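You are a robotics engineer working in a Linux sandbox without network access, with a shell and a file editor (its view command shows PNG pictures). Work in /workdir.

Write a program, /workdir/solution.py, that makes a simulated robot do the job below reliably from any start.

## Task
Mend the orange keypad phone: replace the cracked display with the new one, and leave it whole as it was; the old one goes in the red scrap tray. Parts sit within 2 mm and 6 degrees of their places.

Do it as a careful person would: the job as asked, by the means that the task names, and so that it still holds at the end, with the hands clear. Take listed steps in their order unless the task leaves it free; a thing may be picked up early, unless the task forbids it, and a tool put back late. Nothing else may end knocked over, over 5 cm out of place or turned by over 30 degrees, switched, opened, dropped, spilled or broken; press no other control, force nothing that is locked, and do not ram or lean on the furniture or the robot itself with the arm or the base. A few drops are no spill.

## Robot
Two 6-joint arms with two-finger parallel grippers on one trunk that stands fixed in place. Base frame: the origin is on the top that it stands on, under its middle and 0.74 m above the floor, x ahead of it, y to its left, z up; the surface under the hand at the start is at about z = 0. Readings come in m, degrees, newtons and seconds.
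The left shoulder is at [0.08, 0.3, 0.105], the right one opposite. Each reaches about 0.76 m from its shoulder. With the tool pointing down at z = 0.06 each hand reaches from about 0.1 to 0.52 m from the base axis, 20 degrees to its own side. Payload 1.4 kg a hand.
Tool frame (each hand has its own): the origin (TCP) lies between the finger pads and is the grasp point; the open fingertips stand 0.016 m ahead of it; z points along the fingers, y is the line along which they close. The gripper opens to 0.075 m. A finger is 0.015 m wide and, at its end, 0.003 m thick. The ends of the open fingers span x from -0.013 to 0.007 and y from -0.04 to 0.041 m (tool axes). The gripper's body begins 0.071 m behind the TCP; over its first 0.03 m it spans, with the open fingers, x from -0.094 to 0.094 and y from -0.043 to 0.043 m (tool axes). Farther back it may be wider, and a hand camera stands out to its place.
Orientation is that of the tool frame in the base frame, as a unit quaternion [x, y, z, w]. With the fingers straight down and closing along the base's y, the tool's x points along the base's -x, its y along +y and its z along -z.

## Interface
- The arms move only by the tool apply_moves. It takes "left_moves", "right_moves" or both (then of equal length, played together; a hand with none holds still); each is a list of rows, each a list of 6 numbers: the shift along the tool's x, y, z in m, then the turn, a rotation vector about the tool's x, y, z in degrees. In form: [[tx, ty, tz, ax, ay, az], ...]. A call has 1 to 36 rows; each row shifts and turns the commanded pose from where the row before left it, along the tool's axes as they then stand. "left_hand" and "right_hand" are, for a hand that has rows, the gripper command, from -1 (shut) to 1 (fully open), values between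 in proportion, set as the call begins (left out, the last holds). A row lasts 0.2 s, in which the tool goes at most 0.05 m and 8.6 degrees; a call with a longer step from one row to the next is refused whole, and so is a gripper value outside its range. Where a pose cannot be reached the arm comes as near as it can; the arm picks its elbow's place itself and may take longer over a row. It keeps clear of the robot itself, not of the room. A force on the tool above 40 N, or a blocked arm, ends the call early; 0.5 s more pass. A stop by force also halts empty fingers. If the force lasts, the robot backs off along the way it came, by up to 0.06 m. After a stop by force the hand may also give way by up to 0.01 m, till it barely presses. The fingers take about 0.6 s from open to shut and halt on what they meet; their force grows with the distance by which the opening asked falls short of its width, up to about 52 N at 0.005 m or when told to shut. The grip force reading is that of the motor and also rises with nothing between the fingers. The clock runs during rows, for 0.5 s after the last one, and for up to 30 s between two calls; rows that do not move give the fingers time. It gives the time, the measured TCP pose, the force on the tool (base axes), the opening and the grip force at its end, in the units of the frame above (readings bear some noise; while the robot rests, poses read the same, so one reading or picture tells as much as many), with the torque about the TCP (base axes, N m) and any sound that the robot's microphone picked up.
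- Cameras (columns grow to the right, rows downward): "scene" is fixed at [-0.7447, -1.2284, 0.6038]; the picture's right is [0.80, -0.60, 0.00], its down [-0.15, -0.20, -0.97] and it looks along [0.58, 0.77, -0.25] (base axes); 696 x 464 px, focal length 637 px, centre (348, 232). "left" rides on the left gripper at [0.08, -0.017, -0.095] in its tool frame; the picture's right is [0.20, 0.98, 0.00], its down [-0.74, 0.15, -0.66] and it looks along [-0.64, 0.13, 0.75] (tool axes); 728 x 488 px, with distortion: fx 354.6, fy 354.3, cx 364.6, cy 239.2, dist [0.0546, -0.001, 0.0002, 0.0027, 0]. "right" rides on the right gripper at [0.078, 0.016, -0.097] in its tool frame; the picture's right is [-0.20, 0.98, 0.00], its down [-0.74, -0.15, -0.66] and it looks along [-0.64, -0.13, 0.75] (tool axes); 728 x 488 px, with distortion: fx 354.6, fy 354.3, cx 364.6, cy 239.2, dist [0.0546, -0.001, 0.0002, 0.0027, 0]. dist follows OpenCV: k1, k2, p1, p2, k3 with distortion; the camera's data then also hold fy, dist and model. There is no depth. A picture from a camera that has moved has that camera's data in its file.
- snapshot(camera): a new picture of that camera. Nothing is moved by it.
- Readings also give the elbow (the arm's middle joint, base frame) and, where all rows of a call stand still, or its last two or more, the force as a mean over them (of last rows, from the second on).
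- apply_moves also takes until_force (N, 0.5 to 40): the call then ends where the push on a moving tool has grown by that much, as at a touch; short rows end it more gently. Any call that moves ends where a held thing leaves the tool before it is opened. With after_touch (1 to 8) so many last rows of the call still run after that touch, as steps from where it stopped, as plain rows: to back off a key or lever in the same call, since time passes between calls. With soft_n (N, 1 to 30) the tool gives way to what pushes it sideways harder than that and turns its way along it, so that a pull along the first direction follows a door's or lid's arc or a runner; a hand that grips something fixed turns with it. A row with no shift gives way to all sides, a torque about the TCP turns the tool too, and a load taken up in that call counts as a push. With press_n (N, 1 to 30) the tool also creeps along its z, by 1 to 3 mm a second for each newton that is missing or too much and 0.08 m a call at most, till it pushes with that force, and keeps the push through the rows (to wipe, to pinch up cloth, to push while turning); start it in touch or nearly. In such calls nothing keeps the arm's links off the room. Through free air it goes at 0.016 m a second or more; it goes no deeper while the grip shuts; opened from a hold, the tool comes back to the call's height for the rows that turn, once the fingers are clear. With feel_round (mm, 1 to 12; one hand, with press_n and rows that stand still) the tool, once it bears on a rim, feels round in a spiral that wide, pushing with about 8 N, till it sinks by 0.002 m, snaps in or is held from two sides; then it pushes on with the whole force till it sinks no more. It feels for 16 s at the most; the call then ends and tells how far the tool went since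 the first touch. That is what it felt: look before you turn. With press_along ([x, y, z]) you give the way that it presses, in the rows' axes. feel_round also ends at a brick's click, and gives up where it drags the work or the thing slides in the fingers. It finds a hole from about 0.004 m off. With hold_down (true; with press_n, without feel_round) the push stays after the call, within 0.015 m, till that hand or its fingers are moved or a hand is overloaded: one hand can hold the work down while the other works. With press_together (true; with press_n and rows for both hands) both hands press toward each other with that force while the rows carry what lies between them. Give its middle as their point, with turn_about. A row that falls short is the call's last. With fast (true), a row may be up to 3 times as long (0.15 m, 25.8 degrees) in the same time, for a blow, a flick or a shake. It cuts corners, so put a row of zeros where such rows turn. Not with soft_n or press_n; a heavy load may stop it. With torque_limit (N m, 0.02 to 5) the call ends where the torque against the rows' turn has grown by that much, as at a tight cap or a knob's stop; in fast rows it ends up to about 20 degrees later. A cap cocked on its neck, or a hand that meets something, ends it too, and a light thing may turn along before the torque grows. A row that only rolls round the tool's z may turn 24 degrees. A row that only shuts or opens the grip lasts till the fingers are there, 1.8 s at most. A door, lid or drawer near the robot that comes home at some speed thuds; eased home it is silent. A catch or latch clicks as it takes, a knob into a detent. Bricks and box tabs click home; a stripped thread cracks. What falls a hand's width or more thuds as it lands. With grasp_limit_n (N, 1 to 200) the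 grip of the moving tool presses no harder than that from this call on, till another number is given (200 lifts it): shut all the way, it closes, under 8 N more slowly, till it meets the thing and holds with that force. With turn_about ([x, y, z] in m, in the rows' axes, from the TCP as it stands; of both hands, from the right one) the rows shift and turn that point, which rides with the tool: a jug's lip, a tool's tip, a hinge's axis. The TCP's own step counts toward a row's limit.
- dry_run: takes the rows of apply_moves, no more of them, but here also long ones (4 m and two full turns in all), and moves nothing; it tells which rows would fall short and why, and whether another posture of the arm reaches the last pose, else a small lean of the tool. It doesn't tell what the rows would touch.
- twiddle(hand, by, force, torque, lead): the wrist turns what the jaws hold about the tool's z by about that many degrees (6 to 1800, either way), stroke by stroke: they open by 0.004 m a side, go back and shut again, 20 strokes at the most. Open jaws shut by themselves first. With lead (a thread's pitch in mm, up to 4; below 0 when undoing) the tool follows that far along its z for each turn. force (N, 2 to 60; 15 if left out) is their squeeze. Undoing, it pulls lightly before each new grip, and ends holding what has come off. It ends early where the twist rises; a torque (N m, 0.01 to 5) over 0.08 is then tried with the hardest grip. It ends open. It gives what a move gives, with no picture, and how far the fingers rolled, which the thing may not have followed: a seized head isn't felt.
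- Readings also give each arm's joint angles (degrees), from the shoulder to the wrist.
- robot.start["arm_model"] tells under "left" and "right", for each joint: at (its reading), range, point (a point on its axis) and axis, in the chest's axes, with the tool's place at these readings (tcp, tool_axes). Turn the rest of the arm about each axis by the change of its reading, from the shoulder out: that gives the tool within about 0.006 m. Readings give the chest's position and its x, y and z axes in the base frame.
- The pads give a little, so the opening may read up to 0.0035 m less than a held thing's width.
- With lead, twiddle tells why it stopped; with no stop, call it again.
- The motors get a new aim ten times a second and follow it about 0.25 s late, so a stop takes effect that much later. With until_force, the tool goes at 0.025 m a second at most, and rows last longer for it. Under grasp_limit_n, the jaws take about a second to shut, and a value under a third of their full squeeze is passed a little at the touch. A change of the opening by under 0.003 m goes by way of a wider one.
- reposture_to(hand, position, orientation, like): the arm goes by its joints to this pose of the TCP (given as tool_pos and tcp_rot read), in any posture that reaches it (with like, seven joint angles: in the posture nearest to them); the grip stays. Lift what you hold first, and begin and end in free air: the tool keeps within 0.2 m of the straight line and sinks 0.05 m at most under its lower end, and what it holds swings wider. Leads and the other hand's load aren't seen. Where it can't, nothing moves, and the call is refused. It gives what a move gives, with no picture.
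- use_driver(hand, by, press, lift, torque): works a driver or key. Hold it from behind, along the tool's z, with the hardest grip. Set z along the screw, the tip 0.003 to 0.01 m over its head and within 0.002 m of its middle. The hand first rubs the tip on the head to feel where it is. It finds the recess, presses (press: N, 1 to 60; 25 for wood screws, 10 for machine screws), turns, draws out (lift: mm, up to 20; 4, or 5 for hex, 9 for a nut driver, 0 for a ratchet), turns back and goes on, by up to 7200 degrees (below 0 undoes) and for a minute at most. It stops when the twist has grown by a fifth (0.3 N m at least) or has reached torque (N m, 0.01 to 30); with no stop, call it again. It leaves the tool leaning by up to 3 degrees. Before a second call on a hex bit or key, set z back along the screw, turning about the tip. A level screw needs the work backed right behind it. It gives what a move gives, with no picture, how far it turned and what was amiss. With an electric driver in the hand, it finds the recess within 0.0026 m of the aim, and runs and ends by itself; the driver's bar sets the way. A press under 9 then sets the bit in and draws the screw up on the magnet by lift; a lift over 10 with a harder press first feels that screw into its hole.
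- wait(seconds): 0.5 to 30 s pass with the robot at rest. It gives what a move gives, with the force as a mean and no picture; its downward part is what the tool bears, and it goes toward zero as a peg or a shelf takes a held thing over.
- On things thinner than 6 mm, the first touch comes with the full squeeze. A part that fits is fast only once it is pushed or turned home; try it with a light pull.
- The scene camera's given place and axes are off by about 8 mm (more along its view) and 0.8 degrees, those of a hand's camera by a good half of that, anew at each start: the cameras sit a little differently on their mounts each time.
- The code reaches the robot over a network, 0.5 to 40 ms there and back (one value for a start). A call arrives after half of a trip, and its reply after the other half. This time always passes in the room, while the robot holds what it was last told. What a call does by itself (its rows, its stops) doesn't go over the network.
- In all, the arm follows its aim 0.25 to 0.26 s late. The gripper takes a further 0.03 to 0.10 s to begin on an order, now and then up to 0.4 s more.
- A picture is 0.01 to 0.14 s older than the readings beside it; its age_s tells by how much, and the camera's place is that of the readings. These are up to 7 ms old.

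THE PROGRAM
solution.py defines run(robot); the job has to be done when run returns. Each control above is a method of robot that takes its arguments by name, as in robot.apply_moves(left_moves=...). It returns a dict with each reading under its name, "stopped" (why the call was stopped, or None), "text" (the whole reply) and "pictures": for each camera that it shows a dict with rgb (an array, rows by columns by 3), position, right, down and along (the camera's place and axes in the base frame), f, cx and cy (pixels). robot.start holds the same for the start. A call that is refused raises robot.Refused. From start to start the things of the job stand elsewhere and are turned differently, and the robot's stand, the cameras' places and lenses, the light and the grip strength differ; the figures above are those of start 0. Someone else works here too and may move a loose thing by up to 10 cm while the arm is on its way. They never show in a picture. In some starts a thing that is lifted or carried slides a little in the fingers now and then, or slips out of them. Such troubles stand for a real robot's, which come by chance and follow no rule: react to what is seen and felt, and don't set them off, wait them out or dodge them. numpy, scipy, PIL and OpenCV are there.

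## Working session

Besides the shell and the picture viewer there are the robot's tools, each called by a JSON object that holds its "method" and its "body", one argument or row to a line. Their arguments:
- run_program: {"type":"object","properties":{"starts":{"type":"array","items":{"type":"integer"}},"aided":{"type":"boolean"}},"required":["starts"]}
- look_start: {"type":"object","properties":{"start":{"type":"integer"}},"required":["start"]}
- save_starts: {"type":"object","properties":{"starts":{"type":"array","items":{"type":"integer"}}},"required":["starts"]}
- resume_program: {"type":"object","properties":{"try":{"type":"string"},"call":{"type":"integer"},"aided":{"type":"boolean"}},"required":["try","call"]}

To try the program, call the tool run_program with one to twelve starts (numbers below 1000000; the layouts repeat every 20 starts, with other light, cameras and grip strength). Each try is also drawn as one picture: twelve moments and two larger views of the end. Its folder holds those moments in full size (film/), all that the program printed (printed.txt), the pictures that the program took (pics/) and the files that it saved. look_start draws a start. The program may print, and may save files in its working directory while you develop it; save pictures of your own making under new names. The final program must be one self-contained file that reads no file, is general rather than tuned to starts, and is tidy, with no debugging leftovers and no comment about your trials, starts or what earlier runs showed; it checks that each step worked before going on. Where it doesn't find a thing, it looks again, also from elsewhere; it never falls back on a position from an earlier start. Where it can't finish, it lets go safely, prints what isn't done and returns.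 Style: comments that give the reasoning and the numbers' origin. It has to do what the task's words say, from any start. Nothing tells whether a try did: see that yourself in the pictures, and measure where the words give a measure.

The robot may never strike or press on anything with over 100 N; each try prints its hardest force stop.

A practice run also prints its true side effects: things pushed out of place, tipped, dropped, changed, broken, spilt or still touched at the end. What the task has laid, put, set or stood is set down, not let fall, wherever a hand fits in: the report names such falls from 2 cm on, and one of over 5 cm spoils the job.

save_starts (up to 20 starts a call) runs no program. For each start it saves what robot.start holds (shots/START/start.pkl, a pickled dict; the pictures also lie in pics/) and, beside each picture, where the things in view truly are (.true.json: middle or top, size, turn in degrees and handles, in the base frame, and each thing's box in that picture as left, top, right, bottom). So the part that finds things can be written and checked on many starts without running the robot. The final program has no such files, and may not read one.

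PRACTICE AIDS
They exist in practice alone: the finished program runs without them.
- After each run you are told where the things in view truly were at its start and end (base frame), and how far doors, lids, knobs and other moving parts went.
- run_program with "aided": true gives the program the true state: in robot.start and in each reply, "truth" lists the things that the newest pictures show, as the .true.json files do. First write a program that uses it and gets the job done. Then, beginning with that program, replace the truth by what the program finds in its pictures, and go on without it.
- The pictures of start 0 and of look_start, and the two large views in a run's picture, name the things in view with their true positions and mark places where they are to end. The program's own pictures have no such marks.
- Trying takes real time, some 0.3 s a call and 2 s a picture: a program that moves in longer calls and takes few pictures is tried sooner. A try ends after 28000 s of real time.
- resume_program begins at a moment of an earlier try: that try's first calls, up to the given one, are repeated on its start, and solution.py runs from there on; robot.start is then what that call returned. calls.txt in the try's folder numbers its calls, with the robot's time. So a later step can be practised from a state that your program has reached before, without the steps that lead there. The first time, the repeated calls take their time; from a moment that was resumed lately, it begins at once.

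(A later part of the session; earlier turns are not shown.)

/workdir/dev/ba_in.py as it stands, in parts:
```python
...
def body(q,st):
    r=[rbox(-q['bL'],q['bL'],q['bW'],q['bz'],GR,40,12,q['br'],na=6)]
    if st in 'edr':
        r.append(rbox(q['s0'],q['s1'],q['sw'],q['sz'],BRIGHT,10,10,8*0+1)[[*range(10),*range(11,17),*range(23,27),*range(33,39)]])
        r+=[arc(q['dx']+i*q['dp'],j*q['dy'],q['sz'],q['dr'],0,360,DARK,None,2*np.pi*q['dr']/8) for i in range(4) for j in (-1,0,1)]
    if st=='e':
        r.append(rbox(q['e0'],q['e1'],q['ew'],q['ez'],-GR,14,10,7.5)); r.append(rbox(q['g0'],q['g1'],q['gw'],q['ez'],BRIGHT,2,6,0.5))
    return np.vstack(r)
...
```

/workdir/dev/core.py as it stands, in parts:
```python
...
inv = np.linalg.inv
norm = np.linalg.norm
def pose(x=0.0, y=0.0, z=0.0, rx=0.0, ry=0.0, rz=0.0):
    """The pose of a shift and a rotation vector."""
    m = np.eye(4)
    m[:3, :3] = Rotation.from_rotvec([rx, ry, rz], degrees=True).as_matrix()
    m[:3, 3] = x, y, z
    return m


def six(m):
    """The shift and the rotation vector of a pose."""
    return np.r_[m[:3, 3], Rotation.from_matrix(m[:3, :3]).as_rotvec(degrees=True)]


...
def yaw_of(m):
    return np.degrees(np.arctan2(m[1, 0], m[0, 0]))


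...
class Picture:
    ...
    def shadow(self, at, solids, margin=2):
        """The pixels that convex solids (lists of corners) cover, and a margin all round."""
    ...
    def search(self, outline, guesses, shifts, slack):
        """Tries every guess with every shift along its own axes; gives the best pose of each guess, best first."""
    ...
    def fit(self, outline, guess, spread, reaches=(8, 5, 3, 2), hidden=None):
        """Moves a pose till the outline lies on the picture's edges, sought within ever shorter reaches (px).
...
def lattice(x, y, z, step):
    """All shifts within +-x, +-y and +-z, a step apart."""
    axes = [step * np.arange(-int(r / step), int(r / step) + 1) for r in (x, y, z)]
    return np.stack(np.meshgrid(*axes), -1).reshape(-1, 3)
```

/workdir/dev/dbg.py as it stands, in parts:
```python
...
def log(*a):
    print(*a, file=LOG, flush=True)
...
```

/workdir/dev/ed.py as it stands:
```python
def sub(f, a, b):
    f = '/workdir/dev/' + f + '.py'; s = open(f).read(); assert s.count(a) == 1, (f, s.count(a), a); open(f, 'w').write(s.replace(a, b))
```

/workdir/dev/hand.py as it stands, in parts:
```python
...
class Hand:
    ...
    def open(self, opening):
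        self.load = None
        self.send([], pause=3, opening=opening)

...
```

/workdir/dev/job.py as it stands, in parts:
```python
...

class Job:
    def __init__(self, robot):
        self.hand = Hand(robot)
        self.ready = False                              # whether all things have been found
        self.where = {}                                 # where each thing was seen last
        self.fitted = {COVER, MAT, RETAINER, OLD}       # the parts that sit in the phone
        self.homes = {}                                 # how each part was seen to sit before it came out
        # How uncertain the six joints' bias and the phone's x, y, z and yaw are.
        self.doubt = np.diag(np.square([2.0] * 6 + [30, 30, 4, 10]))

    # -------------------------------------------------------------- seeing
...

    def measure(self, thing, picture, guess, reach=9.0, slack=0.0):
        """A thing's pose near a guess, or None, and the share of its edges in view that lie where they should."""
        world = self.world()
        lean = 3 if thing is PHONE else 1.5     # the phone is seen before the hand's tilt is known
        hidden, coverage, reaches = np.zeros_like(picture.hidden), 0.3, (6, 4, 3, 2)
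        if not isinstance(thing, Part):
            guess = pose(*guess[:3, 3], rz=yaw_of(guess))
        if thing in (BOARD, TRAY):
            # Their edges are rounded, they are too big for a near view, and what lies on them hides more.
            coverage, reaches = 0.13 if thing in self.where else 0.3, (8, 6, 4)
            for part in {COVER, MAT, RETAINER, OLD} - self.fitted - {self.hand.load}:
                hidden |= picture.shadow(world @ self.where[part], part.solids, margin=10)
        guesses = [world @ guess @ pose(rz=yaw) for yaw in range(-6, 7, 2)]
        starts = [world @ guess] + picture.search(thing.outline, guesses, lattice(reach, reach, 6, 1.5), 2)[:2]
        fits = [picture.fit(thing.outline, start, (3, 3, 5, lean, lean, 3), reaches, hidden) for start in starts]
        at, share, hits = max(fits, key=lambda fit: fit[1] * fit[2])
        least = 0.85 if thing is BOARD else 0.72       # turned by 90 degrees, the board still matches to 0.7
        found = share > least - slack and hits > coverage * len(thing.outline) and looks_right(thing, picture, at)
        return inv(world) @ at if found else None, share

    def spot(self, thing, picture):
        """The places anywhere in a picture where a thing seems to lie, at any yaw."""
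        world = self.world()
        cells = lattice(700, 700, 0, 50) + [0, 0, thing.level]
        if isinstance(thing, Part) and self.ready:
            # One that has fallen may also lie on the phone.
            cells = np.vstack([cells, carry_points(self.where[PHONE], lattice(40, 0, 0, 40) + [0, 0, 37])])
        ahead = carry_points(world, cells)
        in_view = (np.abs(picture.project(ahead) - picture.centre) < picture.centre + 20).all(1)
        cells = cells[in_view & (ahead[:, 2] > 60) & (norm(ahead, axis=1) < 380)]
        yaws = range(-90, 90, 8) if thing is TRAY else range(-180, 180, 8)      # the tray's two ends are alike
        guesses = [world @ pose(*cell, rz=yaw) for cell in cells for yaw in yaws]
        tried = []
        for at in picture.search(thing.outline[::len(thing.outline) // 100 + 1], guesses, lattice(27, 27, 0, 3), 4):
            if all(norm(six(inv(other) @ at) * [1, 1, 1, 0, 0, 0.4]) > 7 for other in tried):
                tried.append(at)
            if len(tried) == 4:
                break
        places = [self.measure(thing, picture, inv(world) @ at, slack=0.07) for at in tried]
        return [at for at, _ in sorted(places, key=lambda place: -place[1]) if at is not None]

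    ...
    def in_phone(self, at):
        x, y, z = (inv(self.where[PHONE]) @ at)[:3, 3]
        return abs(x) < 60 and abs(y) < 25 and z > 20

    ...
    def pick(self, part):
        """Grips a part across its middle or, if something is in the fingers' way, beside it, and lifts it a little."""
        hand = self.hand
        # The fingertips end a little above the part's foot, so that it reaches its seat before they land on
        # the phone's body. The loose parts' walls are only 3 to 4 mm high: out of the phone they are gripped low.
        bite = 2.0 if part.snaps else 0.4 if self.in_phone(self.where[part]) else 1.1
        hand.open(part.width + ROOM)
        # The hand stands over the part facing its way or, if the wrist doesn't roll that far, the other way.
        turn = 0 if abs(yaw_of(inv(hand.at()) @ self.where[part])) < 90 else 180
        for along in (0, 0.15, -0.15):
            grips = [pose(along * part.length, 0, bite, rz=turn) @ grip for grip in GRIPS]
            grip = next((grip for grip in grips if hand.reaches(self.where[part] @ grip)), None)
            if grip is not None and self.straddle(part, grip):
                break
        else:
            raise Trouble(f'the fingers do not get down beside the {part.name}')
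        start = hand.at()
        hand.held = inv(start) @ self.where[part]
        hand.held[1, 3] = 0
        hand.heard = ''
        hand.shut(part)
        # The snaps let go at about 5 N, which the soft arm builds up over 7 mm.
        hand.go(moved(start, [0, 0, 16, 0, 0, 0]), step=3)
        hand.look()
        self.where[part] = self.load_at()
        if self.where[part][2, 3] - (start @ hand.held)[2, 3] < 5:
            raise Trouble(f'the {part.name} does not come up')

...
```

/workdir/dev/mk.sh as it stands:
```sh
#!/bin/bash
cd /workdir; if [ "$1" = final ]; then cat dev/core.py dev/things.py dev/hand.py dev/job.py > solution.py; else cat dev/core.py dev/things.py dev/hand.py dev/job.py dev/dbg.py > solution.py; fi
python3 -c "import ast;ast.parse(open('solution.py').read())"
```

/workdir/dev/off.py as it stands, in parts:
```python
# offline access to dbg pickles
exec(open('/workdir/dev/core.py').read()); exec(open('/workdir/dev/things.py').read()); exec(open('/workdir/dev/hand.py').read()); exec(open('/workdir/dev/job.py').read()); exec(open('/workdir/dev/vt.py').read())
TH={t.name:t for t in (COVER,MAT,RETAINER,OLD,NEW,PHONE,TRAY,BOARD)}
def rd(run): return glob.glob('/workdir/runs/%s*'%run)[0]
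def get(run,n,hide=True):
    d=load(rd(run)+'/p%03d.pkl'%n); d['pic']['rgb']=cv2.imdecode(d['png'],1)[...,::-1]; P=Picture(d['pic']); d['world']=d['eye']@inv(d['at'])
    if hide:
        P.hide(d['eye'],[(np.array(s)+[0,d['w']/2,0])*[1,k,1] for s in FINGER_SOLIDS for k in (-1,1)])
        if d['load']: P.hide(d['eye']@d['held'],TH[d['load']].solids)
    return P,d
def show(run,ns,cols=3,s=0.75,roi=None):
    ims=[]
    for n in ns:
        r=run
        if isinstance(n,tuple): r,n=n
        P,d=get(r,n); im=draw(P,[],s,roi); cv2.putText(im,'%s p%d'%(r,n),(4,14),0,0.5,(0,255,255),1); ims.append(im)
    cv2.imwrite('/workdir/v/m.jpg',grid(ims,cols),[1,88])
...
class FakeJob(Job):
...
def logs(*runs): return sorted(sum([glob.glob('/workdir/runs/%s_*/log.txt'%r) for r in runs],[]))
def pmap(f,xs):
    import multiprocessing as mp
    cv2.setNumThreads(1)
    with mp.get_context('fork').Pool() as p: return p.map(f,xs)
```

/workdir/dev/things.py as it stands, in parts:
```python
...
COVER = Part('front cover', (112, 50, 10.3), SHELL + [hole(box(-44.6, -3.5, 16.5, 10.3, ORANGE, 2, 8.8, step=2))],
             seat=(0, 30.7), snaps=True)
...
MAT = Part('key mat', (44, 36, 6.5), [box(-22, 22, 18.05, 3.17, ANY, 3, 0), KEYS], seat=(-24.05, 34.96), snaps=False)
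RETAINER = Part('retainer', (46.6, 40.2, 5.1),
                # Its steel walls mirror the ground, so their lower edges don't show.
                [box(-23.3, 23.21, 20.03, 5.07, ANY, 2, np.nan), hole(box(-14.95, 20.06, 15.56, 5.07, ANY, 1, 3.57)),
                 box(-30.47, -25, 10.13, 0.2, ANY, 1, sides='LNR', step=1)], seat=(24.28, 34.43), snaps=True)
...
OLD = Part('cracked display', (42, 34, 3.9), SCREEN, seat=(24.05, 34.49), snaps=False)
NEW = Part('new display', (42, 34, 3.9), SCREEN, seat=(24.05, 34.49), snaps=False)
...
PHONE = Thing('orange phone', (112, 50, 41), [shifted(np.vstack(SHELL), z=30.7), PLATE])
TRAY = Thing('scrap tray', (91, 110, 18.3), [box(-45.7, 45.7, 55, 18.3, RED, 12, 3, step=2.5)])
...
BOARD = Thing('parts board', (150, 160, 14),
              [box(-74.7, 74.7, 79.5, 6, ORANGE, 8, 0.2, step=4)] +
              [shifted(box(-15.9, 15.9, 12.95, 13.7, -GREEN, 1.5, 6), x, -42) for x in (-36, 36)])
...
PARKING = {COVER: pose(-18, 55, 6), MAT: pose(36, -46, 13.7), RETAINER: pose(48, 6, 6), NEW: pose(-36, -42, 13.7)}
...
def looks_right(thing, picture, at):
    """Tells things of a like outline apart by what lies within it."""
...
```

```bash
cd /workdir; mkdir -p dev/v3; cp dev/{core,things,hand,job}.py dev/v3/; for s in 2112 1502; do echo == $s; grep -n -B8 -A22 -m1 "^TROUBLE" runs/032_start$s/log.txt | grep -v REPLY | cut -c1-170; grep -B2 "left the tool" runs/032_start$s/moves.txt | cut -c1-100; done
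```

```text
== 2112
79-pick t=152 real=224 c138 new display
80-  p28 measure new display 1.00/1.00 guess [ -53.6 -105.6   15.5   27. ] [ -53.1 -105.6   15.6   -0.6    0.5   27. ] hand [-0.5  1.4  1.4  0.3 -0.5  0.3]
81-  shut 32.6
82-  p29 held 0.91/0.62 [ 0.8  0.  -1.5 -0.7  0.1  0.3]
83-insert t=161 real=237 c147 new display
84-  p30 held 1.00/0.67 [ 0.4 -0.  -1.1 -0.8  0.5  0.4]
85-  p30 phone 1.00/0.41 rest [-0.3 -0.4  0.1 -0.   0.2 -0.1]
87:TROUBLE the new display slipped out of the fingers | t 165.1 stopped stopped in row 3 (left hand): the held thing left the tool; the commanded pose is now the measured
88-free_hand t=165 real=245 c150
89-bring t=166 real=246 c151 new display orange phone
90-  p31 measure new display 0.23/0.23 guess [ -54.8 -102.9   29.7   27.2] None hand None
91-  p32 measure new display 0.88/0.82 guess [  69.5 -151.7    4.3    2.1] None hand None
92-  p32 measure new display 0.66/0.62 guess [  72.1 -152.2    4.3  178.1] None hand None
93-  p32 measure new display 0.90/0.55 guess [16.2 10.4 37.  -5.9] [14.7  7.9 37.8  2.  -0.  -7.9] hand [ -53.3 -116.5   78.3   -2.1   -0.1    6.2]
94-  p32 measure new display 0.47/0.47 guess [-16.4  15.8   4.3 178.1] None hand None
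95-  p33 measure new display 1.00/1.00 guess [14.7  7.9 37.8 -7.9] [19.6  9.7 36.6  3.4  1.8 -7. ] hand [-4.7 -2.7 17.  -3.4 -2.7 -0.6]
96-  p33 phone 0.96/0.64 rest [-0.4 -0.5  0.1 -0.1  0.  -0.1]
97-  misfit new display 12.12 3.59 [-4.6  9.4  2.2  3.3  1.7 -7.1]  FREE
98-pick t=178 real=262 c161 new display
99-  p34 measure new display 1.00/1.00 guess [19.5  9.4 36.7 -7.1] [18.9  8.4 36.6  3.7  1.9 -7.2] hand [ 0.   0.9  0.3 -0.5 -0.5  0.2]
100-  shut 32.6
101-  p35 held 0.99/0.66 [ 0.1 -0.3  0.5  1.2 -0.5 -1.1]
102-insert t=187 real=275 c170 new display
103-  p36 held 0.98/0.66 [-0.1 -0.4  0.7  1.4 -0.3 -1.2]
104-  p36 phone 1.00/0.41 rest [-0.3  0.   0.2  0.   0.  -0.2]
105-  p37 held 0.97/0.66 [ 0.1 -0.4  0.5  1.5 -0.5 -1.2]
106-  p37 phone 0.93/0.46 rest [-0.3  0.9  0.2 -0.   0.   0.1]
107-  misfit new display 0.34 1.24 [-0.4 -0.3  1.4 -0.3 -0.1  0.2]  IN
108-let_go t=196 real=294 c175
109-  p38 measure new display 1.00/1.00 guess [23.6 -0.3 35.9  0.2] [23.3  0.2 34.7 -0.1  0.2  0.7] hand [-0.5 -0.9 14.6  0.1 -0.1 -0.2]
146 160.8 7 None [0.2577, 0.0966, 0.0488] [0.0, -0.6, -0.8] 0.0326 53.1 
148 163.5 10 None [0.3297, 0.193, 0.0683] [0.1, 0.1, -0.2] 0.0326 52.9 
150 165.1 3 None [0.3295, 0.1914, 0.064] [-0.6, -0.6, 0.7] 0.0 38.8 {'stopped': 'stopped in row 3 (l
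== 1502
81-pick t=145 real=222 c127 new display
82-  p27 measure new display 1.00/1.00 guess [-94.6 -92.6  16.3 -16.7] [-94.8 -92.5  16.4   0.1   0.2 -16.6] hand [-0.  -0.2  1.4  0.1 -0.2  0.2]
83-  shut 32.8
84-  p28 held 0.94/0.65 [ 0.2 -0.1 -1.5 -0.2  0.1  0.4]
85-insert t=154 real=234 c136 new display
86-  p29 held 0.97/0.67 [-0.2 -0.1 -1.  -0.3  0.4  0.4]
87-  p29 phone 1.00/0.47 rest [-0.2 -0.5 -0.   0.1  0.1 -0.1]
89:TROUBLE the new display slipped out of the fingers | t 158.7 stopped stopped in row 3 (left hand): the held thing left the tool; the commanded pose is now the measured
90-free_hand t=159 real=240 c139
91-bring t=160 real=241 c140 new display orange phone
92-  p30 measure new display 0.20/0.20 guess [-95.6 -91.   29.9 -16.3] None hand None
93-  p31 measure new display 0.48/0.48 guess [  72.4 -310.6    4.8 -172.9] None hand None
94-  p31 measure new display 0.71/0.46 guess [  75.2 -145.8    4.8  179.1] None hand None
95-  p31 measure new display 0.90/0.53 guess [  72.6 -145.7    4.8    3.1] None hand None
96-  p31 measure new display 0.39/0.39 guess [  53.4 -114.9    4.8    3.1] None hand None
97-  p32 measure new display 0.93/0.93 guess [  72.9 -151.7    4.8    3.1] None hand None
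98-  p32 measure new display 0.77/0.77 guess [  73.8 -151.7    4.8 -172.9] None hand None
99-  p32 measure new display 0.62/0.62 guess [  66.5 -151.9    4.8   91.1] None hand None
100-  p32 measure new display 0.62/0.62 guess [  73.1 -148.7    4.8  -84.9] None hand None
101-  p33 measure new display 0.87/0.84 guess [  72.9 -151.7    4.8    3.1] None hand None
102-  p33 measure new display 0.96/0.65 guess [30.7  3.2 37.  35.1] [34.1  1.5 36.7  0.6 -2.6 30.9] hand [-112.2  -66.    81.6   -0.7    2.6  -31.8]
103-  p33 measure new display 0.75/0.53 guess [57.2 24.8  4.8 27.1] [46.2 14.7 19.3  2.3 -5.5 30.3] hand [-121.9  -71.2  107.7   -2.4    5.4  -31.1]
104-  p33 measure new display 0.67/0.64 guess [  75.1 -151.8    4.8  179.1] None hand None
105-  p34 measure new display 1.00/1.00 guess [34.1  1.5 36.7 30.9] [36.7  0.7 36.5  0.6 -2.6 30.9] hand [-2.2  1.4 15.4  0.   2.4 -0.3]
106-  p34 phone 0.99/0.63 rest [-0.7 -0.   0.  -0.1 -0.1 -0. ]
107-  misfit new display 23.90 2.74 [11.8  1.2  2.1  0.5 -2.8 31. ]  FREE
108-pick t=180 real=271 c156 new display
109-  p35 measure new display 1.00/1.00 guess [35.9  1.2 36.6 31. ] [35.7  0.6 36.8  0.2 -2.9 30.9] hand [ 0.7  0.2  0.5 -0.1  0.2 -0. ]
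110-  shut 32.8
111-  p36 held 0.96/0.66 [-0.9 -0.1  0.1  0.2 -0.   0.2]
135 154.4 7 None [0.1687, 0.1092, 0.0487] [0.6, 0.3, -0.2] 0.0328 56.7 
137 157.2 11 None [0.2816, 0.1923, 0.0671] [-0.6, 0.2, -0.9] 0.0328 56.0 
139 158.7 3 None [0.2809, 0.1903, 0.0631] [2.4, -0.9, 0.1] 0.0 39.5 {'stopped': 'stopped in row 3 (l
```

```bash
cd /workdir; cat > /tmp/b.py <<'E'
exec(open('/workdir/dev/off.py').read())
R={'new display':[],'key mat':[]}
for f in logs('027','028','030','031','032'):
    L=open(f).read().split('\n')
    for i,l in enumerate(L):
        for n in R:
            if l.startswith('insert') and l.endswith(n):
                hs=[];ms=[];fin=''
                for k in range(i-1,min(i+60,len(L))):
                    m=re.match(r'  p(\d+) held \S+ \[(.*)\]',L[k])
                    if m: hs.append(float(m[2].split()[2]))
                    m=re.match(r'  misfit \D+ (\S+) (\S+) \[.*(IN|FREE)',L[k])
                    if m and m[3]=='IN': ms.append(m[1]+'/'+m[2])
                    if m and m[3]=='FREE': fin=m[1]+'/'+m[2]; break
                    if L[k].startswith('TROUBLE'): fin='SLIP'; break
                R[n].append((round(np.mean(hs[:2]),1),len(ms),fin,ms))
for n in R:
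    print(n); print('; '.join('%.1f:%d%s'%(r[0],r[1],' '+r[2] if r[2]=='SLIP' or (r[2] and (float(r[2].split('/')[0])>1.2 or float(r[2].split('/')[1])>1.5)) else '') for r in sorted(R[n])))
E
python3 /tmp/b.py
```

```text
new display
-1.7:1; -1.5:1; -1.5:1; -1.4:1; -1.3:0 SLIP; -1.3:0 SLIP; -1.3:1; -1.2:0 SLIP; -1.2:1; -1.2:1; -1.2:1; -1.2:1; -1.2:1; -1.2:1; -1.1:1; -1.1:1; -1.1:1; -1.1:1; -1.0:1; -1.0:1; -1.0:1; -1.0:1; -1.0:1; -1.0:1; -0.9:1; -0.8:1; -0.8:1; -0.8:1; -0.8:1; -0.7:1; -0.7:1; -0.6:1; -0.6:1; -0.6:1; -0.6:3; -0.5:1; -0.4:1; -0.4:1; -0.4:1; -0.4:1; -0.4:1; -0.2:1; -0.2:1; 0.0:1; 0.1:1; 0.2:1; 0.6:1
key mat
-0.8:1; -0.6:1; -0.6:1; -0.6:1; -0.5:1; -0.4:1; -0.4:1; -0.4:1; -0.4:1; -0.4:1; -0.4:1; -0.4:1; -0.4:2; -0.2:1; -0.2:1; -0.2:1; -0.2:1; -0.1:1; 0.0:1; 0.0:1; 0.1:1; 0.2:1; 0.2:1; 0.2:1; 0.2:2; 0.3:1; 0.4:1; 0.4:1; 0.6:1; 0.6:1; 0.6:1; 0.6:1; 0.6:1; 0.6:1; 0.6:1; 0.7:1; 0.8:1; 0.8:1; 0.8:2; 1.1:1 0.88/1.60; 1.2:2; 1.4:1; 1.5:1; 1.7:1
```

```bash
cd /workdir; cat > /tmp/e.py <<'E'
exec(open('/workdir/dev/ed.py').read())
sub('job','''bite = 2.0 if part.snaps else 0.4 if self.in_phone(self.where[part]) else 1.1''','''bite = 2.0 if part.snaps else 1.1 if part is MAT and not self.in_phone(self.where[part]) else 0.4''')
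E
python3 /tmp/e.py; dev/mk.sh
```

```text
(no output)
```

{"method": "run_program", "body": {
  "starts": [2112,1502]
}}

```text
start 2112: the program ran to its end; ended at 289 s after 249 calls; force stops 0; side effects: none; picture: runs/033_start2112/film.png
truly, at the start (base frame, m): new display middle [0.257, 0.083, 0.016], turned -63.0 degrees; white key mat middle [0.284, 0.188, 0.038], turned -90.0 degrees; orange front cover middle [0.308, 0.188, 0.036], turned -90.0 degrees; cracked display middle [0.332, 0.188, 0.036], turned -90.0 degrees; scrap tray top [0.378, 0.038, 0.004], turned -90.0 degrees; stripped grey chassis middle [0.323, -0.352, 0.027], turned -90.0 degrees; silver shield cover middle [0.379, -0.221, 0.013], turned -90.0 degrees; beige parts board middle [0.308, 0.348, 0.007], turned -90.0 degrees; white parts board middle [0.323, -0.187, 0.007], turned -90.0 degrees; phone rebuild leaflet middle [0.577, -0.352, 0.133], turned -90.0 degrees; teal logic board middle [0.363, -0.141, 0.016], turned -90.0 degrees; black ringer speaker middle [0.263, -0.209, 0.016], turned -90.0 degrees; keypad phone leaflet middle [0.589, 0.188, 0.133], turned -93.0 degrees; green port board middle [0.263, -0.145, 0.016], turned -90.0 degrees; grey parts board middle [0.323, -0.517, 0.009], turned -90.0 degrees; black spares board middle [0.257, 0.083, 0.007], turned -63.0 degrees
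truly, at the end (base frame, m): new display middle [0.332, 0.188, 0.036], turned -90.0 degrees; white key mat middle [0.284, 0.188, 0.038], turned -89.0 degrees; steel display retainer middle [0.329, 0.188, 0.037], turned -91.0 degrees; orange front cover middle [0.308, 0.188, 0.036], turned -89.0 degrees; cracked display middle [0.379, 0.038, 0.006], turned -90.0 degrees; scrap tray top [0.378, 0.038, 0.004], turned -90.0 degrees; stripped grey chassis middle [0.323, -0.352, 0.027], turned -90.0 degrees; silver shield cover middle [0.379, -0.221, 0.013], turned -90.0 degrees; black spares board middle [0.257, 0.083, 0.007], turned -63.0 degrees; white parts board middle [0.323, -0.187, 0.007], turned -90.0 degrees; phone rebuild leaflet middle [0.577, -0.352, 0.133], turned -90.0 degrees; teal logic board middle [0.363, -0.141, 0.016], turned -90.0 degrees; beige parts board middle [0.308, 0.348, 0.007], turned -90.0 degrees; black ringer speaker middle [0.263, -0.209, 0.016], turned -90.0 degrees; red scrap tray middle [0.378, 0.038, 0.01], turned -90.0 degrees; green port board middle [0.263, -0.145, 0.016], turned -90.0 degrees
Done: the phone has its new display, and the cracked one lies in the scrap tray.

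start 1502: the program ran to its end; ended at 298 s after 252 calls; force stops 0; side effects: none; picture: runs/033_start1502/film.png
truly, at the start (base frame, m): new display middle [0.165, 0.096, 0.016], turned -107.0 degrees; white key mat middle [0.234, 0.188, 0.038], turned -90.0 degrees; orange front cover middle [0.258, 0.188, 0.036], turned -90.0 degrees; cracked display middle [0.282, 0.188, 0.036], turned -90.0 degrees; scrap tray top [0.328, 0.038, 0.004], turned -90.0 degrees; phone rebuild leaflet middle [0.527, -0.352, 0.133], turned -90.0 degrees; silver shield cover middle [0.329, -0.221, 0.013], turned -90.0 degrees; keypad phone leaflet middle [0.538, 0.23, 0.133], turned -90.0 degrees; stripped grey chassis middle [0.273, -0.352, 0.027], turned -90.0 degrees; beige parts board middle [0.258, 0.348, 0.007], turned -90.0 degrees; round gold buzzer motor middle [0.259, -0.227, 0.016], turned -90.0 degrees; teal logic board middle [0.313, -0.141, 0.016], turned -90.0 degrees; white parts board middle [0.273, -0.187, 0.007], turned -90.0 degrees; square camera module middle [0.259, -0.179, 0.018], turned -90.0 degrees; black ringer speaker middle [0.213, -0.209, 0.016], turned -90.0 degrees; blue earphone socket middle [0.259, -0.131, 0.017], turned -90.0 degrees
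truly, at the end (base frame, m): new display middle [0.282, 0.188, 0.036], turned -90.0 degrees; white key mat middle [0.234, 0.188, 0.038], turned -90.0 degrees; steel display retainer middle [0.279, 0.188, 0.037], turned -90.0 degrees; orange front cover middle [0.258, 0.188, 0.036], turned -90.0 degrees; cracked display middle [0.329, 0.037, 0.006], turned -90.0 degrees; scrap tray top [0.328, 0.038, 0.004], turned -90.0 degrees; phone rebuild leaflet middle [0.527, -0.352, 0.133], turned -90.0 degrees; silver shield cover middle [0.329, -0.221, 0.013], turned -90.0 degrees; stripped grey chassis middle [0.273, -0.352, 0.027], turned -90.0 degrees; black spares board middle [0.165, 0.096, 0.007], turned -107.0 degrees; round gold buzzer motor middle [0.259, -0.227, 0.016], turned -90.0 degrees; beige parts board middle [0.258, 0.348, 0.007], turned -90.0 degrees; teal logic board middle [0.313, -0.141, 0.016], turned -90.0 degrees; red scrap tray middle [0.328, 0.038, 0.01], turned -90.0 degrees; white parts board middle [0.273, -0.187, 0.007], turned -90.0 degrees; square camera module middle [0.259, -0.179, 0.018], turned -90.0 degrees
Done: the phone has its new display, and the cracked one lies in the scrap tray.
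```

```bash
cd /workdir; cat > /tmp/b.py <<'E'
exec(open('/workdir/dev/off.py').read())
np.set_printoptions(precision=1,suppress=True,linewidth=200)
from collections import defaultdict
R=defaultdict(list)
for f in logs('031','032','033'):
    L=open(f).read().split('\n'); M={int(l.split()[0]):l for l in open(f.replace('log','moves'))}
    for i,l in enumerate(L):
        if l.startswith('pick'):
            n=' '.join(l.split()[4:]); c=int(l.split()[3][1:]); hz=None; hs=[]; w=None
            for k in range(i+1,min(i+14,len(L))):
                if L[k].startswith(('TROUBLE','let_go','pick')): break
                if w is None and 'measure' in L[k] and 'hand [' in L[k]:
                    hz=float(L[k].split('hand [')[1].strip(']').split()[2]); z=float(L[k].split('] [')[1].split()[2])
                if 'shut' in L[k]: w=float(L[k].split()[1])
                m=re.match(r'  p(\d+) held \S+ \[(.*)\]',L[k])
                if m: hs.append(float(m[2].split()[2]))
            ks=sorted(k for k in M if k>c); j=next(j for j,k in enumerate(ks) if ' -1.0 [' in M[k])
            tz=lambda k: 1000*float(M[k].split('[')[1].split(']')[0].split(',')[2])
            if len(hs)>=2: R[n,z>25].append((hz,tz(ks[j])-tz(ks[j-1]),hs[0],hs[1],w))
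for k,v in sorted(R.items()):
    v=np.array(v); print(k,len(v),'mean',v.mean(0),'min',v.min(0),'max',v.max(0))
E
python3 /tmp/b.py
```

```text
('cracked display', True) 18 mean [ 0.3 -0.3  0.2  0.4 32.7] min [-0.3 -0.7 -0.6 -0.8 32.6] max [ 0.7  0.2  1.3  1.9 32.9]
('front cover', False) 15 mean [ 1.9 -0.3 -1.4 -1.2 48.5] min [ 1.4 -0.9 -2.3 -2.1 48.4] max [ 2.6  0.1 -0.5 -0.4 48.6]
('front cover', True) 18 mean [ 2.  -0.2 -1.8 -2.  48.5] min [ 1.4 -0.5 -2.4 -2.6 48.4] max [ 2.5  0.2 -1.2 -1.4 48.6]
('key mat', False) 15 mean [ 1.2 -0.4 -0.3  0.1 34.8] min [ 0.8 -0.8 -0.8 -0.7 34.6] max [ 1.7  0.   0.4  1.4 35. ]
('key mat', True) 18 mean [ 0.6 -0.4 -0.  -0.1 34.8] min [-0.1 -0.9 -0.6 -0.7 34.6] max [ 0.9  0.2  0.6  0.8 35. ]
('new display', False) 16 mean [ 1.  -0.2 -0.9 -0.6 32.7] min [-0.1 -0.8 -1.6 -1.8 32.6] max [ 1.6  0.2  0.4  0.7 32.9]
('new display', True) 2 mean [ 0.4 -0.1  0.3  0.4 32.7] min [ 0.3 -0.2  0.1  0.2 32.6] max [ 0.5  0.   0.5  0.7 32.8]
('retainer', False) 15 mean [ 1.9 -0.5 -0.9 -0.5 38.6] min [ 1.4 -1.  -1.7 -1.3 38.4] max [ 2.3  0.1  0.2  0.3 38.9]
('retainer', True) 18 mean [ 2.1 -0.2 -1.8 -1.8 38.6] min [ 1.7 -0.6 -2.4 -2.7 38.4] max [ 2.6  0.1 -1.1 -0.7 38.8]
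```

```bash
cd /workdir; for s in 2112 1502; do echo == $s; grep -A14 "^pick.*new display" runs/033_start$s/log.txt | grep "held\|misfit\|measure" | cut -c1-150; done; python3 - <<'E'
exec(open('/workdir/dev/off.py').read())
np.set_printoptions(precision=1,suppress=True,linewidth=200)
for f in logs('026','027','028','030','031','032','033'):
    step=''
    L=open(f).read().split('\n')
    for i,l in enumerate(L):
        if l.startswith(('bring','set_down')):
            n=L[i+1] if 'measure' in L[i+1] else L[i+2]
            if 'measure' in n and 'None hand' in n and float(re.search(r' (\d\.\d\d)/',n)[1])<0.6: print(f.split('/')[3],l[:60],n[:80])
E
```

```text
== 2112
  p26 measure new display 1.00/1.00 guess [ -53.8 -106.2   15.6   26.9] [ -53.1 -105.8   15.5   -0.6    0.5   26.9] hand [-1.1  0.6  0.4  0.2 -0.4  0.
  p27 held 0.91/0.60 [ 1.2 -0.1 -0.6 -0.2 -0.   0.1]
  p28 held 1.00/0.66 [ 0.7 -0.2  0.1 -0.2  0.5  0.2]
  p29 held 1.00/0.66 [ 0.9 -0.2 -0.1 -0.1  0.4  0.2]
  misfit new display 0.30 1.00 [-0.3  0.   1.  -0.4 -0.   0.2]  IN
  p30 measure new display 1.00/1.00 guess [23.8  0.  35.5  0.2] [23.7  0.6 35.4 -0.2  0.4  0.4] hand [-2.7  0.1 15.   0.3 -0.1 -0.2]
  misfit new display 0.14 0.56 [-0.   0.   0.5 -0.2  0.3  0.3]  FREE
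== 1502
  p27 measure new display 0.98/0.98 guess [-94.5 -92.9  16.  -16.6] [-94.4 -92.9  16.2   0.    0.5 -16.4] hand [-0.2 -0.  -0.1  0.1 -0.3 -0.2]
  p28 held 0.91/0.61 [ 0.6 -0.1  0.4 -0.   0.1  0.3]
  p29 held 0.98/0.66 [ 0.4 -0.1  0.7 -0.   0.4  0.4]
  p30 held 0.97/0.65 [ 0.4 -0.1  0.6  0.1  0.3  0.3]
  misfit new display 0.36 1.24 [-0.3  0.3  1.4 -0.4  0.1  0.2]  IN
  p31 measure new display 1.00/1.00 guess [23.7  0.3 35.8  0.2] [23.7  0.4 35.1  0.2  0.4 -0.1] hand [-1.2  0.1 15.5 -0.4 -0.4  0. ]
  misfit new display 0.25 0.36 [-0.1  0.2  0.6  0.2  0.2 -0.1]  FREE
027_start30 bring t=241 real=419 c205 front cover orange phone   p44 measure front cover 0.30/0.30 guess [-16.6 219.9   4.9   1.5] None hand No
028_start26 bring t=243 real=393 c210 front cover orange phone   p46 measure front cover 0.33/0.33 guess [-11.1 224.7   5.5  -0.4] None hand No
028_start33 bring t=236 real=380 c212 front cover orange phone   p45 measure front cover 0.39/0.37 guess [-16.1 219.3   4.2   1.7] None hand No
028_start35 bring t=248 real=397 c220 front cover orange phone   p48 measure front cover 0.30/0.29 guess [-15.5 220.7   4.9   1.1] None hand No
030_start1012 bring t=68 real=129 c56 key mat parts board   p11 measure key mat 0.43/0.28 guess [-23.7   0.5  34.8  -0. ] None hand None
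030_start1012 bring t=122 real=252 c85 key mat parts board   p20 measure key mat 0.55/0.35 guess [-23.7   0.5  34.8  -0. ] None hand None
030_start1012 bring t=174 real=328 c113 key mat parts board   p29 measure key mat 0.54/0.35 guess [-23.7   0.5  34.8  -0. ] None hand None
030_start1012 bring t=226 real=409 c141 key mat parts board   p38 measure key mat 0.56/0.36 guess [-23.7   0.5  34.8  -0. ] None hand None
030_start1012 bring t=279 real=492 c169 key mat parts board   p47 measure key mat 0.55/0.35 guess [-23.7   0.5  34.8  -0. ] None hand None
030_start1012 bring t=331 real=573 c197 key mat parts board   p56 measure key mat 0.54/0.35 guess [-23.7   0.5  34.8  -0. ] None hand None
030_start1012 bring t=384 real=646 c225 key mat parts board   p65 measure key mat 0.54/0.35 guess [-23.7   0.5  34.8  -0. ] None hand None
031_start1502 bring t=167 real=393 c138 new display orange phone   p30 measure new display 0.25/0.25 guess [-94.8 -90.4  29.7 -16.5] None hand No
031_start1502 bring t=282 real=591 c194 new display orange phone   p48 measure new display 0.23/0.23 guess [-94.8 -90.4  29.7 -16.5] None hand No
031_start1502 bring t=394 real=755 c252 new display orange phone   p67 measure new display 0.25/0.25 guess [-94.8 -90.4  29.7 -16.5] None hand No
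031_start1502 bring t=481 real=879 c298 new display orange phone   p82 measure new display 0.22/0.22 guess [-94.8 -90.4  29.7 -16.5] None hand No
031_start1502 bring t=590 real=1031 c356 new display orange phone   p101 measure new display 0.20/0.20 guess [-94.8 -90.4  29.7 -16.5] None hand N
031_start1502 bring t=676 real=1156 c405 new display orange phone   p117 measure new display 0.24/0.24 guess [-94.8 -90.4  29.7 -16.5] None hand N
031_start1502 bring t=761 real=1274 c454 new display orange phone   p133 measure new display 0.24/0.24 guess [-94.8 -90.4  29.7 -16.5] None hand N
031_start2318 bring t=278 real=626 c217 front cover orange phone   p49 measure front cover 0.27/0.27 guess [-18.9 217.    6.2   0.9] None hand No
032_start1502 bring t=160 real=241 c140 new display orange phone   p30 measure new display 0.20/0.20 guess [-95.6 -91.   29.9 -16.3] None hand No
032_start2112 bring t=166 real=246 c151 new display orange phone   p31 measure new display 0.23/0.23 guess [ -54.8 -102.9   29.7   27.2] None han
```

```bash
cd /workdir; cat > /tmp/c.py <<'E'
exec(open('/workdir/dev/off.py').read())
np.set_printoptions(precision=0,suppress=True,linewidth=200)
for run,last in (('027_start30',44),('028_start26',46),('028_start33',45),('028_start35',48),('031_start2318',49)):
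    o=[]
    for n in range(9,last+1):
        P,d=get(run,n)
        if 'front cover' in d['fitted'] or d['load']=='front cover': continue
        at,sh,h=P.fit(COVER.outline,d['world']@d['where']['front cover'],(3,3,3,1,1,2),(8,5,3,2))
        if sh>0 and h/sh>50: o.append('%d:%.1f'%(n,sh))
    P,d=get(run,last); a=d['where']['front cover']
    L=[l for l in open(rd(run)+'/log.txt') if 'measure front cover' in l][-4:]
    print(run,' '.join(o)); print('   ',L[1][:130].strip())
E
python3 /tmp/c.py
```

```text
027_start30 10:1.0 11:1.0 12:1.0 13:1.0 14:1.0 15:1.0 19:0.9 20:1.0 32:1.0 33:1.0 34:1.0 38:0.9 39:1.0 40:1.0 41:1.0 42:1.0 43:1.0 44:0.2
    p46 measure front cover 0.96/0.96 guess [  8.9 178.9   4.8  -0.3] [  9.  177.8   4.8   0.7   0.2  -0.4] hand [-1.5  2.4 50.  -0.
028_start26 12:0.9 13:0.4 14:0.9 15:0.9 16:0.6 17:0.6 21:0.6 22:0.6 28:0.7 29:0.7 30:0.8 34:0.6 35:0.6 36:0.5 40:0.7 41:0.3 42:0.3 43:0.9 44:1.0 45:0.8 46:0.2
    p48 measure front cover 0.92/0.92 guess [ 10.8 165.3   5.6   1.2] [  9.1 164.8   6.2   0.2   0.3   1.5] hand [ 1.9  1.1 47.9 -0.
028_start33 10:0.9 11:1.0 12:1.0 13:1.0 14:1.0 15:1.0 19:1.0 20:1.0 32:0.7 33:0.8 34:0.8 35:0.6 39:1.0 40:1.0 41:1.0 42:1.0 43:1.0 44:1.0 45:0.4
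    p47 measure front cover 0.93/0.88 guess [ -3.4 171.6   4.1  -2.3] [ -3.7 170.6   4.7   0.9   0.2  -2.2] hand [-0.5  1.4 48.1 -0.
028_start35 13:1.0 14:1.0 15:1.0 16:1.0 17:0.7 18:1.0 22:1.0 23:0.9 29:0.6 30:0.8 31:0.7 32:0.7 36:0.6 37:0.7 38:0.7 42:1.0 43:0.9 44:1.0 45:1.0 46:1.0 47:1.0 48:0.2
    p50 measure front cover 0.95/0.93 guess [ -8.5 166.3   4.9  -0.7] [ -9.6 165.7   5.7   0.6   0.4  -0.5] hand [ 0.1  1.7 46.9 -0.
031_start2318 12:0.9 15:1.0 16:1.0 17:1.0 18:1.0 19:0.9 20:1.0 24:0.9 25:1.0 37:1.0 38:0.9 39:1.0 43:1.0 44:0.9 45:0.9 46:1.0 47:1.0 48:1.0 49:0.2
    p51 measure front cover 0.94/0.93 guess [ -3.9 190.    6.   -1.3] [ -2.6 189.5   6.1   0.5   0.   -1.3] hand [-1.7 -0.8 43.7 -0.
```

```bash
cd /workdir; for s in 2 3 5; do echo == $s; grep -n -A12 "^DROP" runs/029_start$s/log.txt | grep "DROP\|measure" | cut -c1-120 | head -4; done; python3 - <<'E'
exec(open('/workdir/dev/off.py').read())
out=[]
for s in (2,3,5):
    L=open(rd('029_start%d'%s)+'/log.txt').read(); n=int(re.search(r'DROP.*?  p(\d+) measure',L,re.S)[1]); out+=[('029_start%d'%s,n+k) for k in (1,2,3)]
show(None,out,3,0.62)
E
```

```text
== 2
139:DROP front cover [-6.  38.8 49.3  0.4  0.3 -0.2]
143-  p48 measure front cover 0.21/0.21 guess [-20.2 218.9  19.7   0.5] None hand None
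144-  p49 measure front cover 0.47/0.32 guess [ 3.8 35.2  4.7  3.6] None hand None
145-  p49 measure front cover 0.34/0.21 guess [  7.   34.2   4.7 179.6] None hand None
== 3
127:DROP retainer [25.7 17.9 47.7 -0.   0.1 -0.1]
131-  p42 measure retainer 0.27/0.24 guess [ 46.1 168.8  19.6   0. ] None hand None
132-  p43 measure retainer 0.78/0.59 guess [   9.6  222.2    4.2 -179.8] None hand None
133-  p43 measure retainer 0.92/0.59 guess [  5.9 223.4   4.2   4.2] None hand None
== 5
74:DROP retainer [ 20.6 126.   47.6   0.1   0.5   1. ]
78-  p22 measure retainer 0.85/0.76 guess [23.7  0.7 46.7  0.3] None hand None
79-  p23 measure retainer 0.54/0.40 guess [ 41.5 120.8   4.  -85.9] None hand None
80-  p23 measure retainer 0.66/0.50 guess [ 39.  128.1   4.   10.1] [ 29.7 117.8  13.8   1.3  -0.8   8.1] hand [ -22.4 -
```

View /workdir/v/m.jpg

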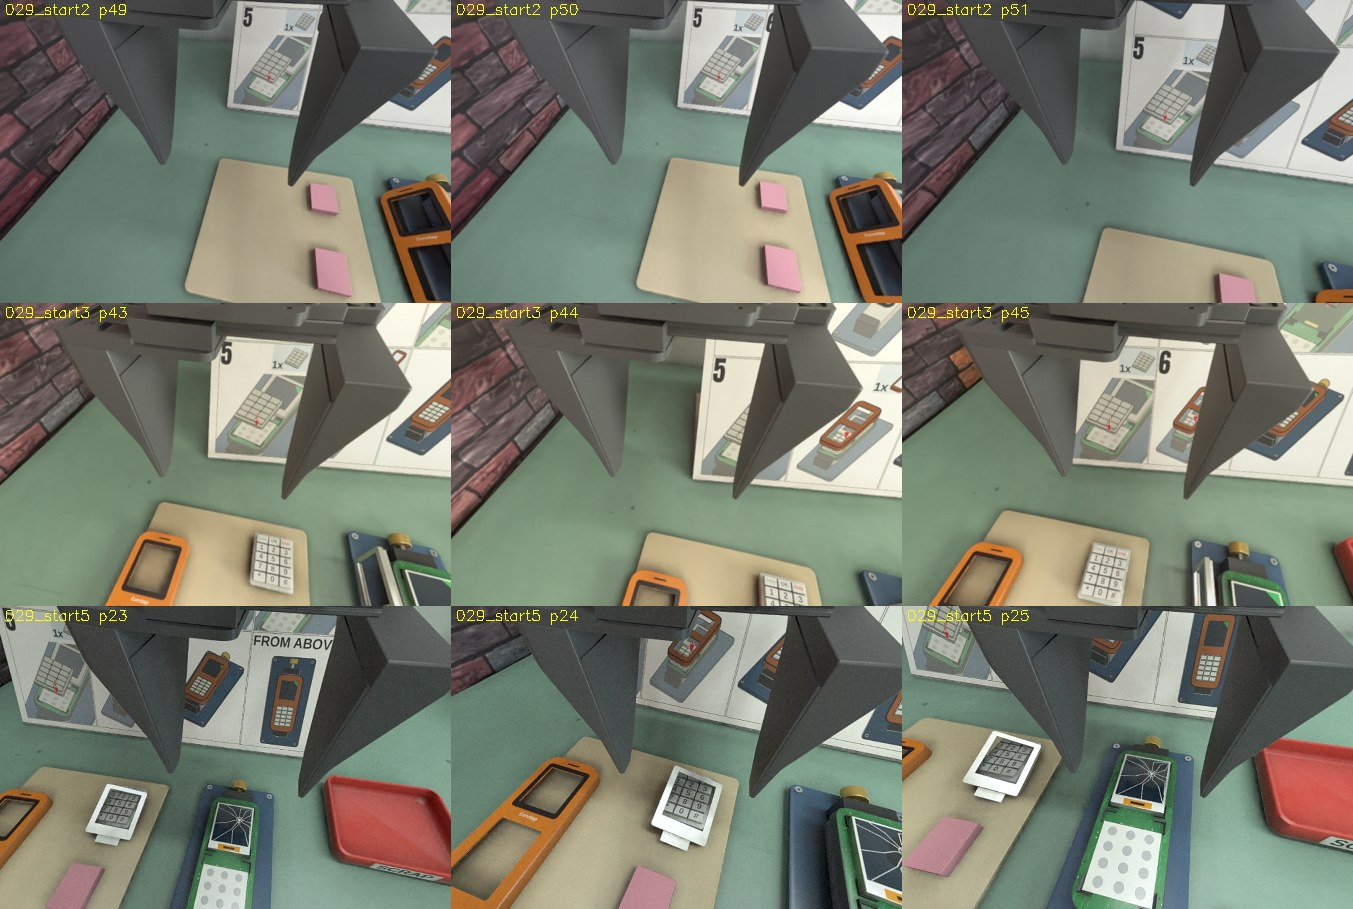

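```bash
cd /workdir; cat > /tmp/e.py <<'E'
exec(open('/workdir/dev/ed.py').read())
s=open('/workdir/dev/job.py').read()
a=s.index('    def measure('); b=s.index('    def spot(')
s=s[:a]+'''    def measure(self, thing, picture, guess, reach=9.0, slack=0.0):
        """A thing's pose near a guess, or None, and the share of its edges in view that lie where they should."""
        world = self.world()
        hidden, coverage, reaches = np.zeros_like(picture.hidden), 0.3, (6, 4, 3, 2)
        if thing in (BOARD, TRAY):
            # Their edges are rounded, they are too big for a near view, and what lies on them hides more.
            coverage, reaches = 0.13 if thing in self.where else 0.3, (8, 6, 4)
            for part in {COVER, MAT, RETAINER, OLD} - self.fitted - {self.hand.load}:
                hidden |= picture.shadow(world @ self.where[part], part.solids, margin=10)
        # Each trial has the turns to try, the tilt to expect and the share to ask for. The phone is seen before
        # the hand's tilt is known; the board, turned by 90 degrees, still matches to 0.7.
        trials = [(SWIVELS, 3 if thing is PHONE else 1.5, 0.85 if thing is BOARD else 0.72)]
        if isinstance(thing, Part):
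            trials.append((SLANTS, 5, 0.8))     # with more freedom, a fit must be better to count
        else:
            guess = pose(*guess[:3, 3], rz=yaw_of(guess))
        for turns, lean, least in trials:
            near = picture.search(thing.outline, [world @ guess @ turn for turn in turns], lattice(reach, reach, 6, 1.5), 2)
            fits = [picture.fit(thing.outline, start, (3, 3, 5, lean, lean, 3), reaches, hidden)
                    for start in [world @ guess] + near[:2]]
            at, share, hits = max(fits, key=lambda fit: fit[1] * fit[2])
            if share > least - slack and hits > coverage * len(thing.outline) and looks_right(thing, picture, at):
                return inv(world) @ at, share
        return None, share

'''+s[b:]
open('/workdir/dev/job.py','w').write(s)
sub('job','''

class Job:''','''SWIVELS = [pose(rz=yaw) for yaw in range(-6, 7, 2)]
# A part that has fallen may lie aslant on the edge of another thing.
SLANTS = [pose(0, 0, 3, *turn) for turn in lattice(24, 24, 6, 6) if norm(turn[:2]) < 26]


class Job:''')
sub('job','''bite = 2.0 if part.snaps else 1.1 if part is MAT and not self.in_phone(self.where[part]) else 0.4''','''bite = 0.5 if not part.snaps else 1.4 if self.in_phone(self.where[part]) else 2.0''')
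sub('job','''        # The fingertips end a little above the part's foot, so that it reaches its seat before they land on
        # the phone's body. The loose parts' walls are only 3 to 4 mm high: out of the phone they are gripped low.
''','''        # The fingertips end a little above the part's foot, so that it reaches its seat before they land on the
        # phone's body: most so where it must be pressed home. But they need 3 mm of a wall to hold it safely.
''')
E
python3 /tmp/e.py; cat > dev/t_slant.py <<'E'
exec(open('/workdir/dev/off.py').read())
np.set_printoptions(precision=1,suppress=True,linewidth=200)
import time
jobs=[]
for run in ['031_start1300','031_start1401','031_start1603','031_start1705','031_start1808','031_start1911']:
    N=len(glob.glob(rd(run)+'/p*.pkl')); jobs+=[(run,n) for n in range(8,N+1,2)]
def one(j):
    P,d=get(*j); J=FakeJob(d); out=[]; t0=time.time(); k=0
    if d['load']: return out,0
    for part in (COVER,MAT,RETAINER,OLD,NEW):
        true=J.where[part]
        for name,g in [('seat',J.where[PHONE]@part.seat)]+[(t.name,J.where[t]) for t in (COVER,MAT,RETAINER,OLD,NEW) if t is not part]+[('park',J.where[BOARD]@PARKING.get(part,PARKING[NEW]))]:
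            if norm(g[:3,3]-true[:3,3])<25 or norm(g[:2,3]-d['at'][:2,3])>60: continue
            at,sh=J.measure(part,P,g,reach=12); k+=1
            out.append((sh,at is not None,j,part.name,name,None if at is None else six(inv(g)@at)))
    return out,(time.time()-t0)/max(k,1)
R=pmap(one,jobs); O=sum([r[0] for r in R],[]); print(len(O),'tests; s each',np.max([r[1] for r in R]))
for o in O:
    if o[1]: print('FALSE %.2f'%o[0],*o[2:])
for n in TH: 
    v=sorted([o[0] for o in O if o[3]==n])[::-1][:6]
    if v: print(n,np.round(v,2).tolist())
for n in (23,24,25):
    P,d=get('029_start5',n); J=FakeJob(d); J.ready=True
    print(n,[six(inv(J.where[PHONE])@a) for a in J.spot(RETAINER,P)])
E
time python3 dev/t_slant.py
```

```text
Still running in the background as job /tmp/bash_jobs.1000/12f726d41901 (pid 7504).
```

```bash
cd /tmp/bash_jobs.1000/12f726d41901; head -c 3000 stdout; tail -12 stderr
```

```text
    R=pmap(one,jobs); O=sum([r[0] for r in R],[]); print(len(O),'tests; s each',np.max([r[1] for r in R]))
  File "<string>", line 29, in pmap
    return self._map_async(func, iterable, mapstar, chunksize).get()
           ~~~~~~~~~~~~~~~~~~~~~~~~~~~~~~~~~~~~~~~~~~~~~~~~~~~~~~~^^
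    raise self._value
KeyError: <__main__.Part object at 0x7ff93e898950>

real	16m55.763s
user	28m6.858s
sys	0m10.898s
```

```bash
cd /workdir; cat > /tmp/e.py <<'E'
exec(open('/workdir/dev/ed.py').read())
sub('job','''SLANTS = [pose(0, 0, 3, *turn) for turn in lattice(24, 24, 6, 6) if norm(turn[:2]) < 26]''','''SLANTS = [pose(0, 0, 3, rx, ry, rz) for rx, ry, _ in lattice(20, 20, 0, 10) for rz in (-4, 4)]''')
sub('t_slant',"if d['load']: return out,0","if d['load'] or OLD not in J.where: return out,0")
sub('t_slant',"range(8,N+1,2)","range(8,N+1,3)")
sub('t_slant',"'031_start1300','031_start1401','031_start1603',","'031_start1300',")
E
python3 /tmp/e.py; time timeout 560 python3 dev/t_slant.py
```

```text
226 tests; s each 2.2788997292518616
FALSE 0.80 ('031_start1911', 11) retainer key mat [ 3.  -1.5  0.7  0.5  3.4  0.5]
FALSE 0.81 ('031_start1911', 20) retainer key mat [  8.8  -1.  -13.7   0.2   0.6  -0.8]
FALSE 0.76 ('031_start1911', 38) retainer key mat [ 5.6 -1.6 -7.2 -0.1 -1.2 -0.5]
front cover [0.44, 0.43, 0.39, 0.38, 0.38, 0.38]
key mat [0.58, 0.56, 0.56, 0.55, 0.54, 0.53]
retainer [0.89, 0.86, 0.85, 0.83, 0.82, 0.81]
cracked display [1.0, 1.0, 1.0, 1.0, 1.0, 0.99]
new display [0.98, 0.98, 0.97, 0.97, 0.97, 0.56]
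23 [array([ 29.7, 117.8,  13.8,   1.3,  -0.8,   8.1])]
24 [array([ 31.4, 116.1,  14.3,   0.5,  -1.7,  -0.5])]
25 [array([ 43.6, 131.6,   0.8,  20.8, -11.2,   4.3])]
real	3m39.852s
user	6m5.301s
sys	0m5.276s
```

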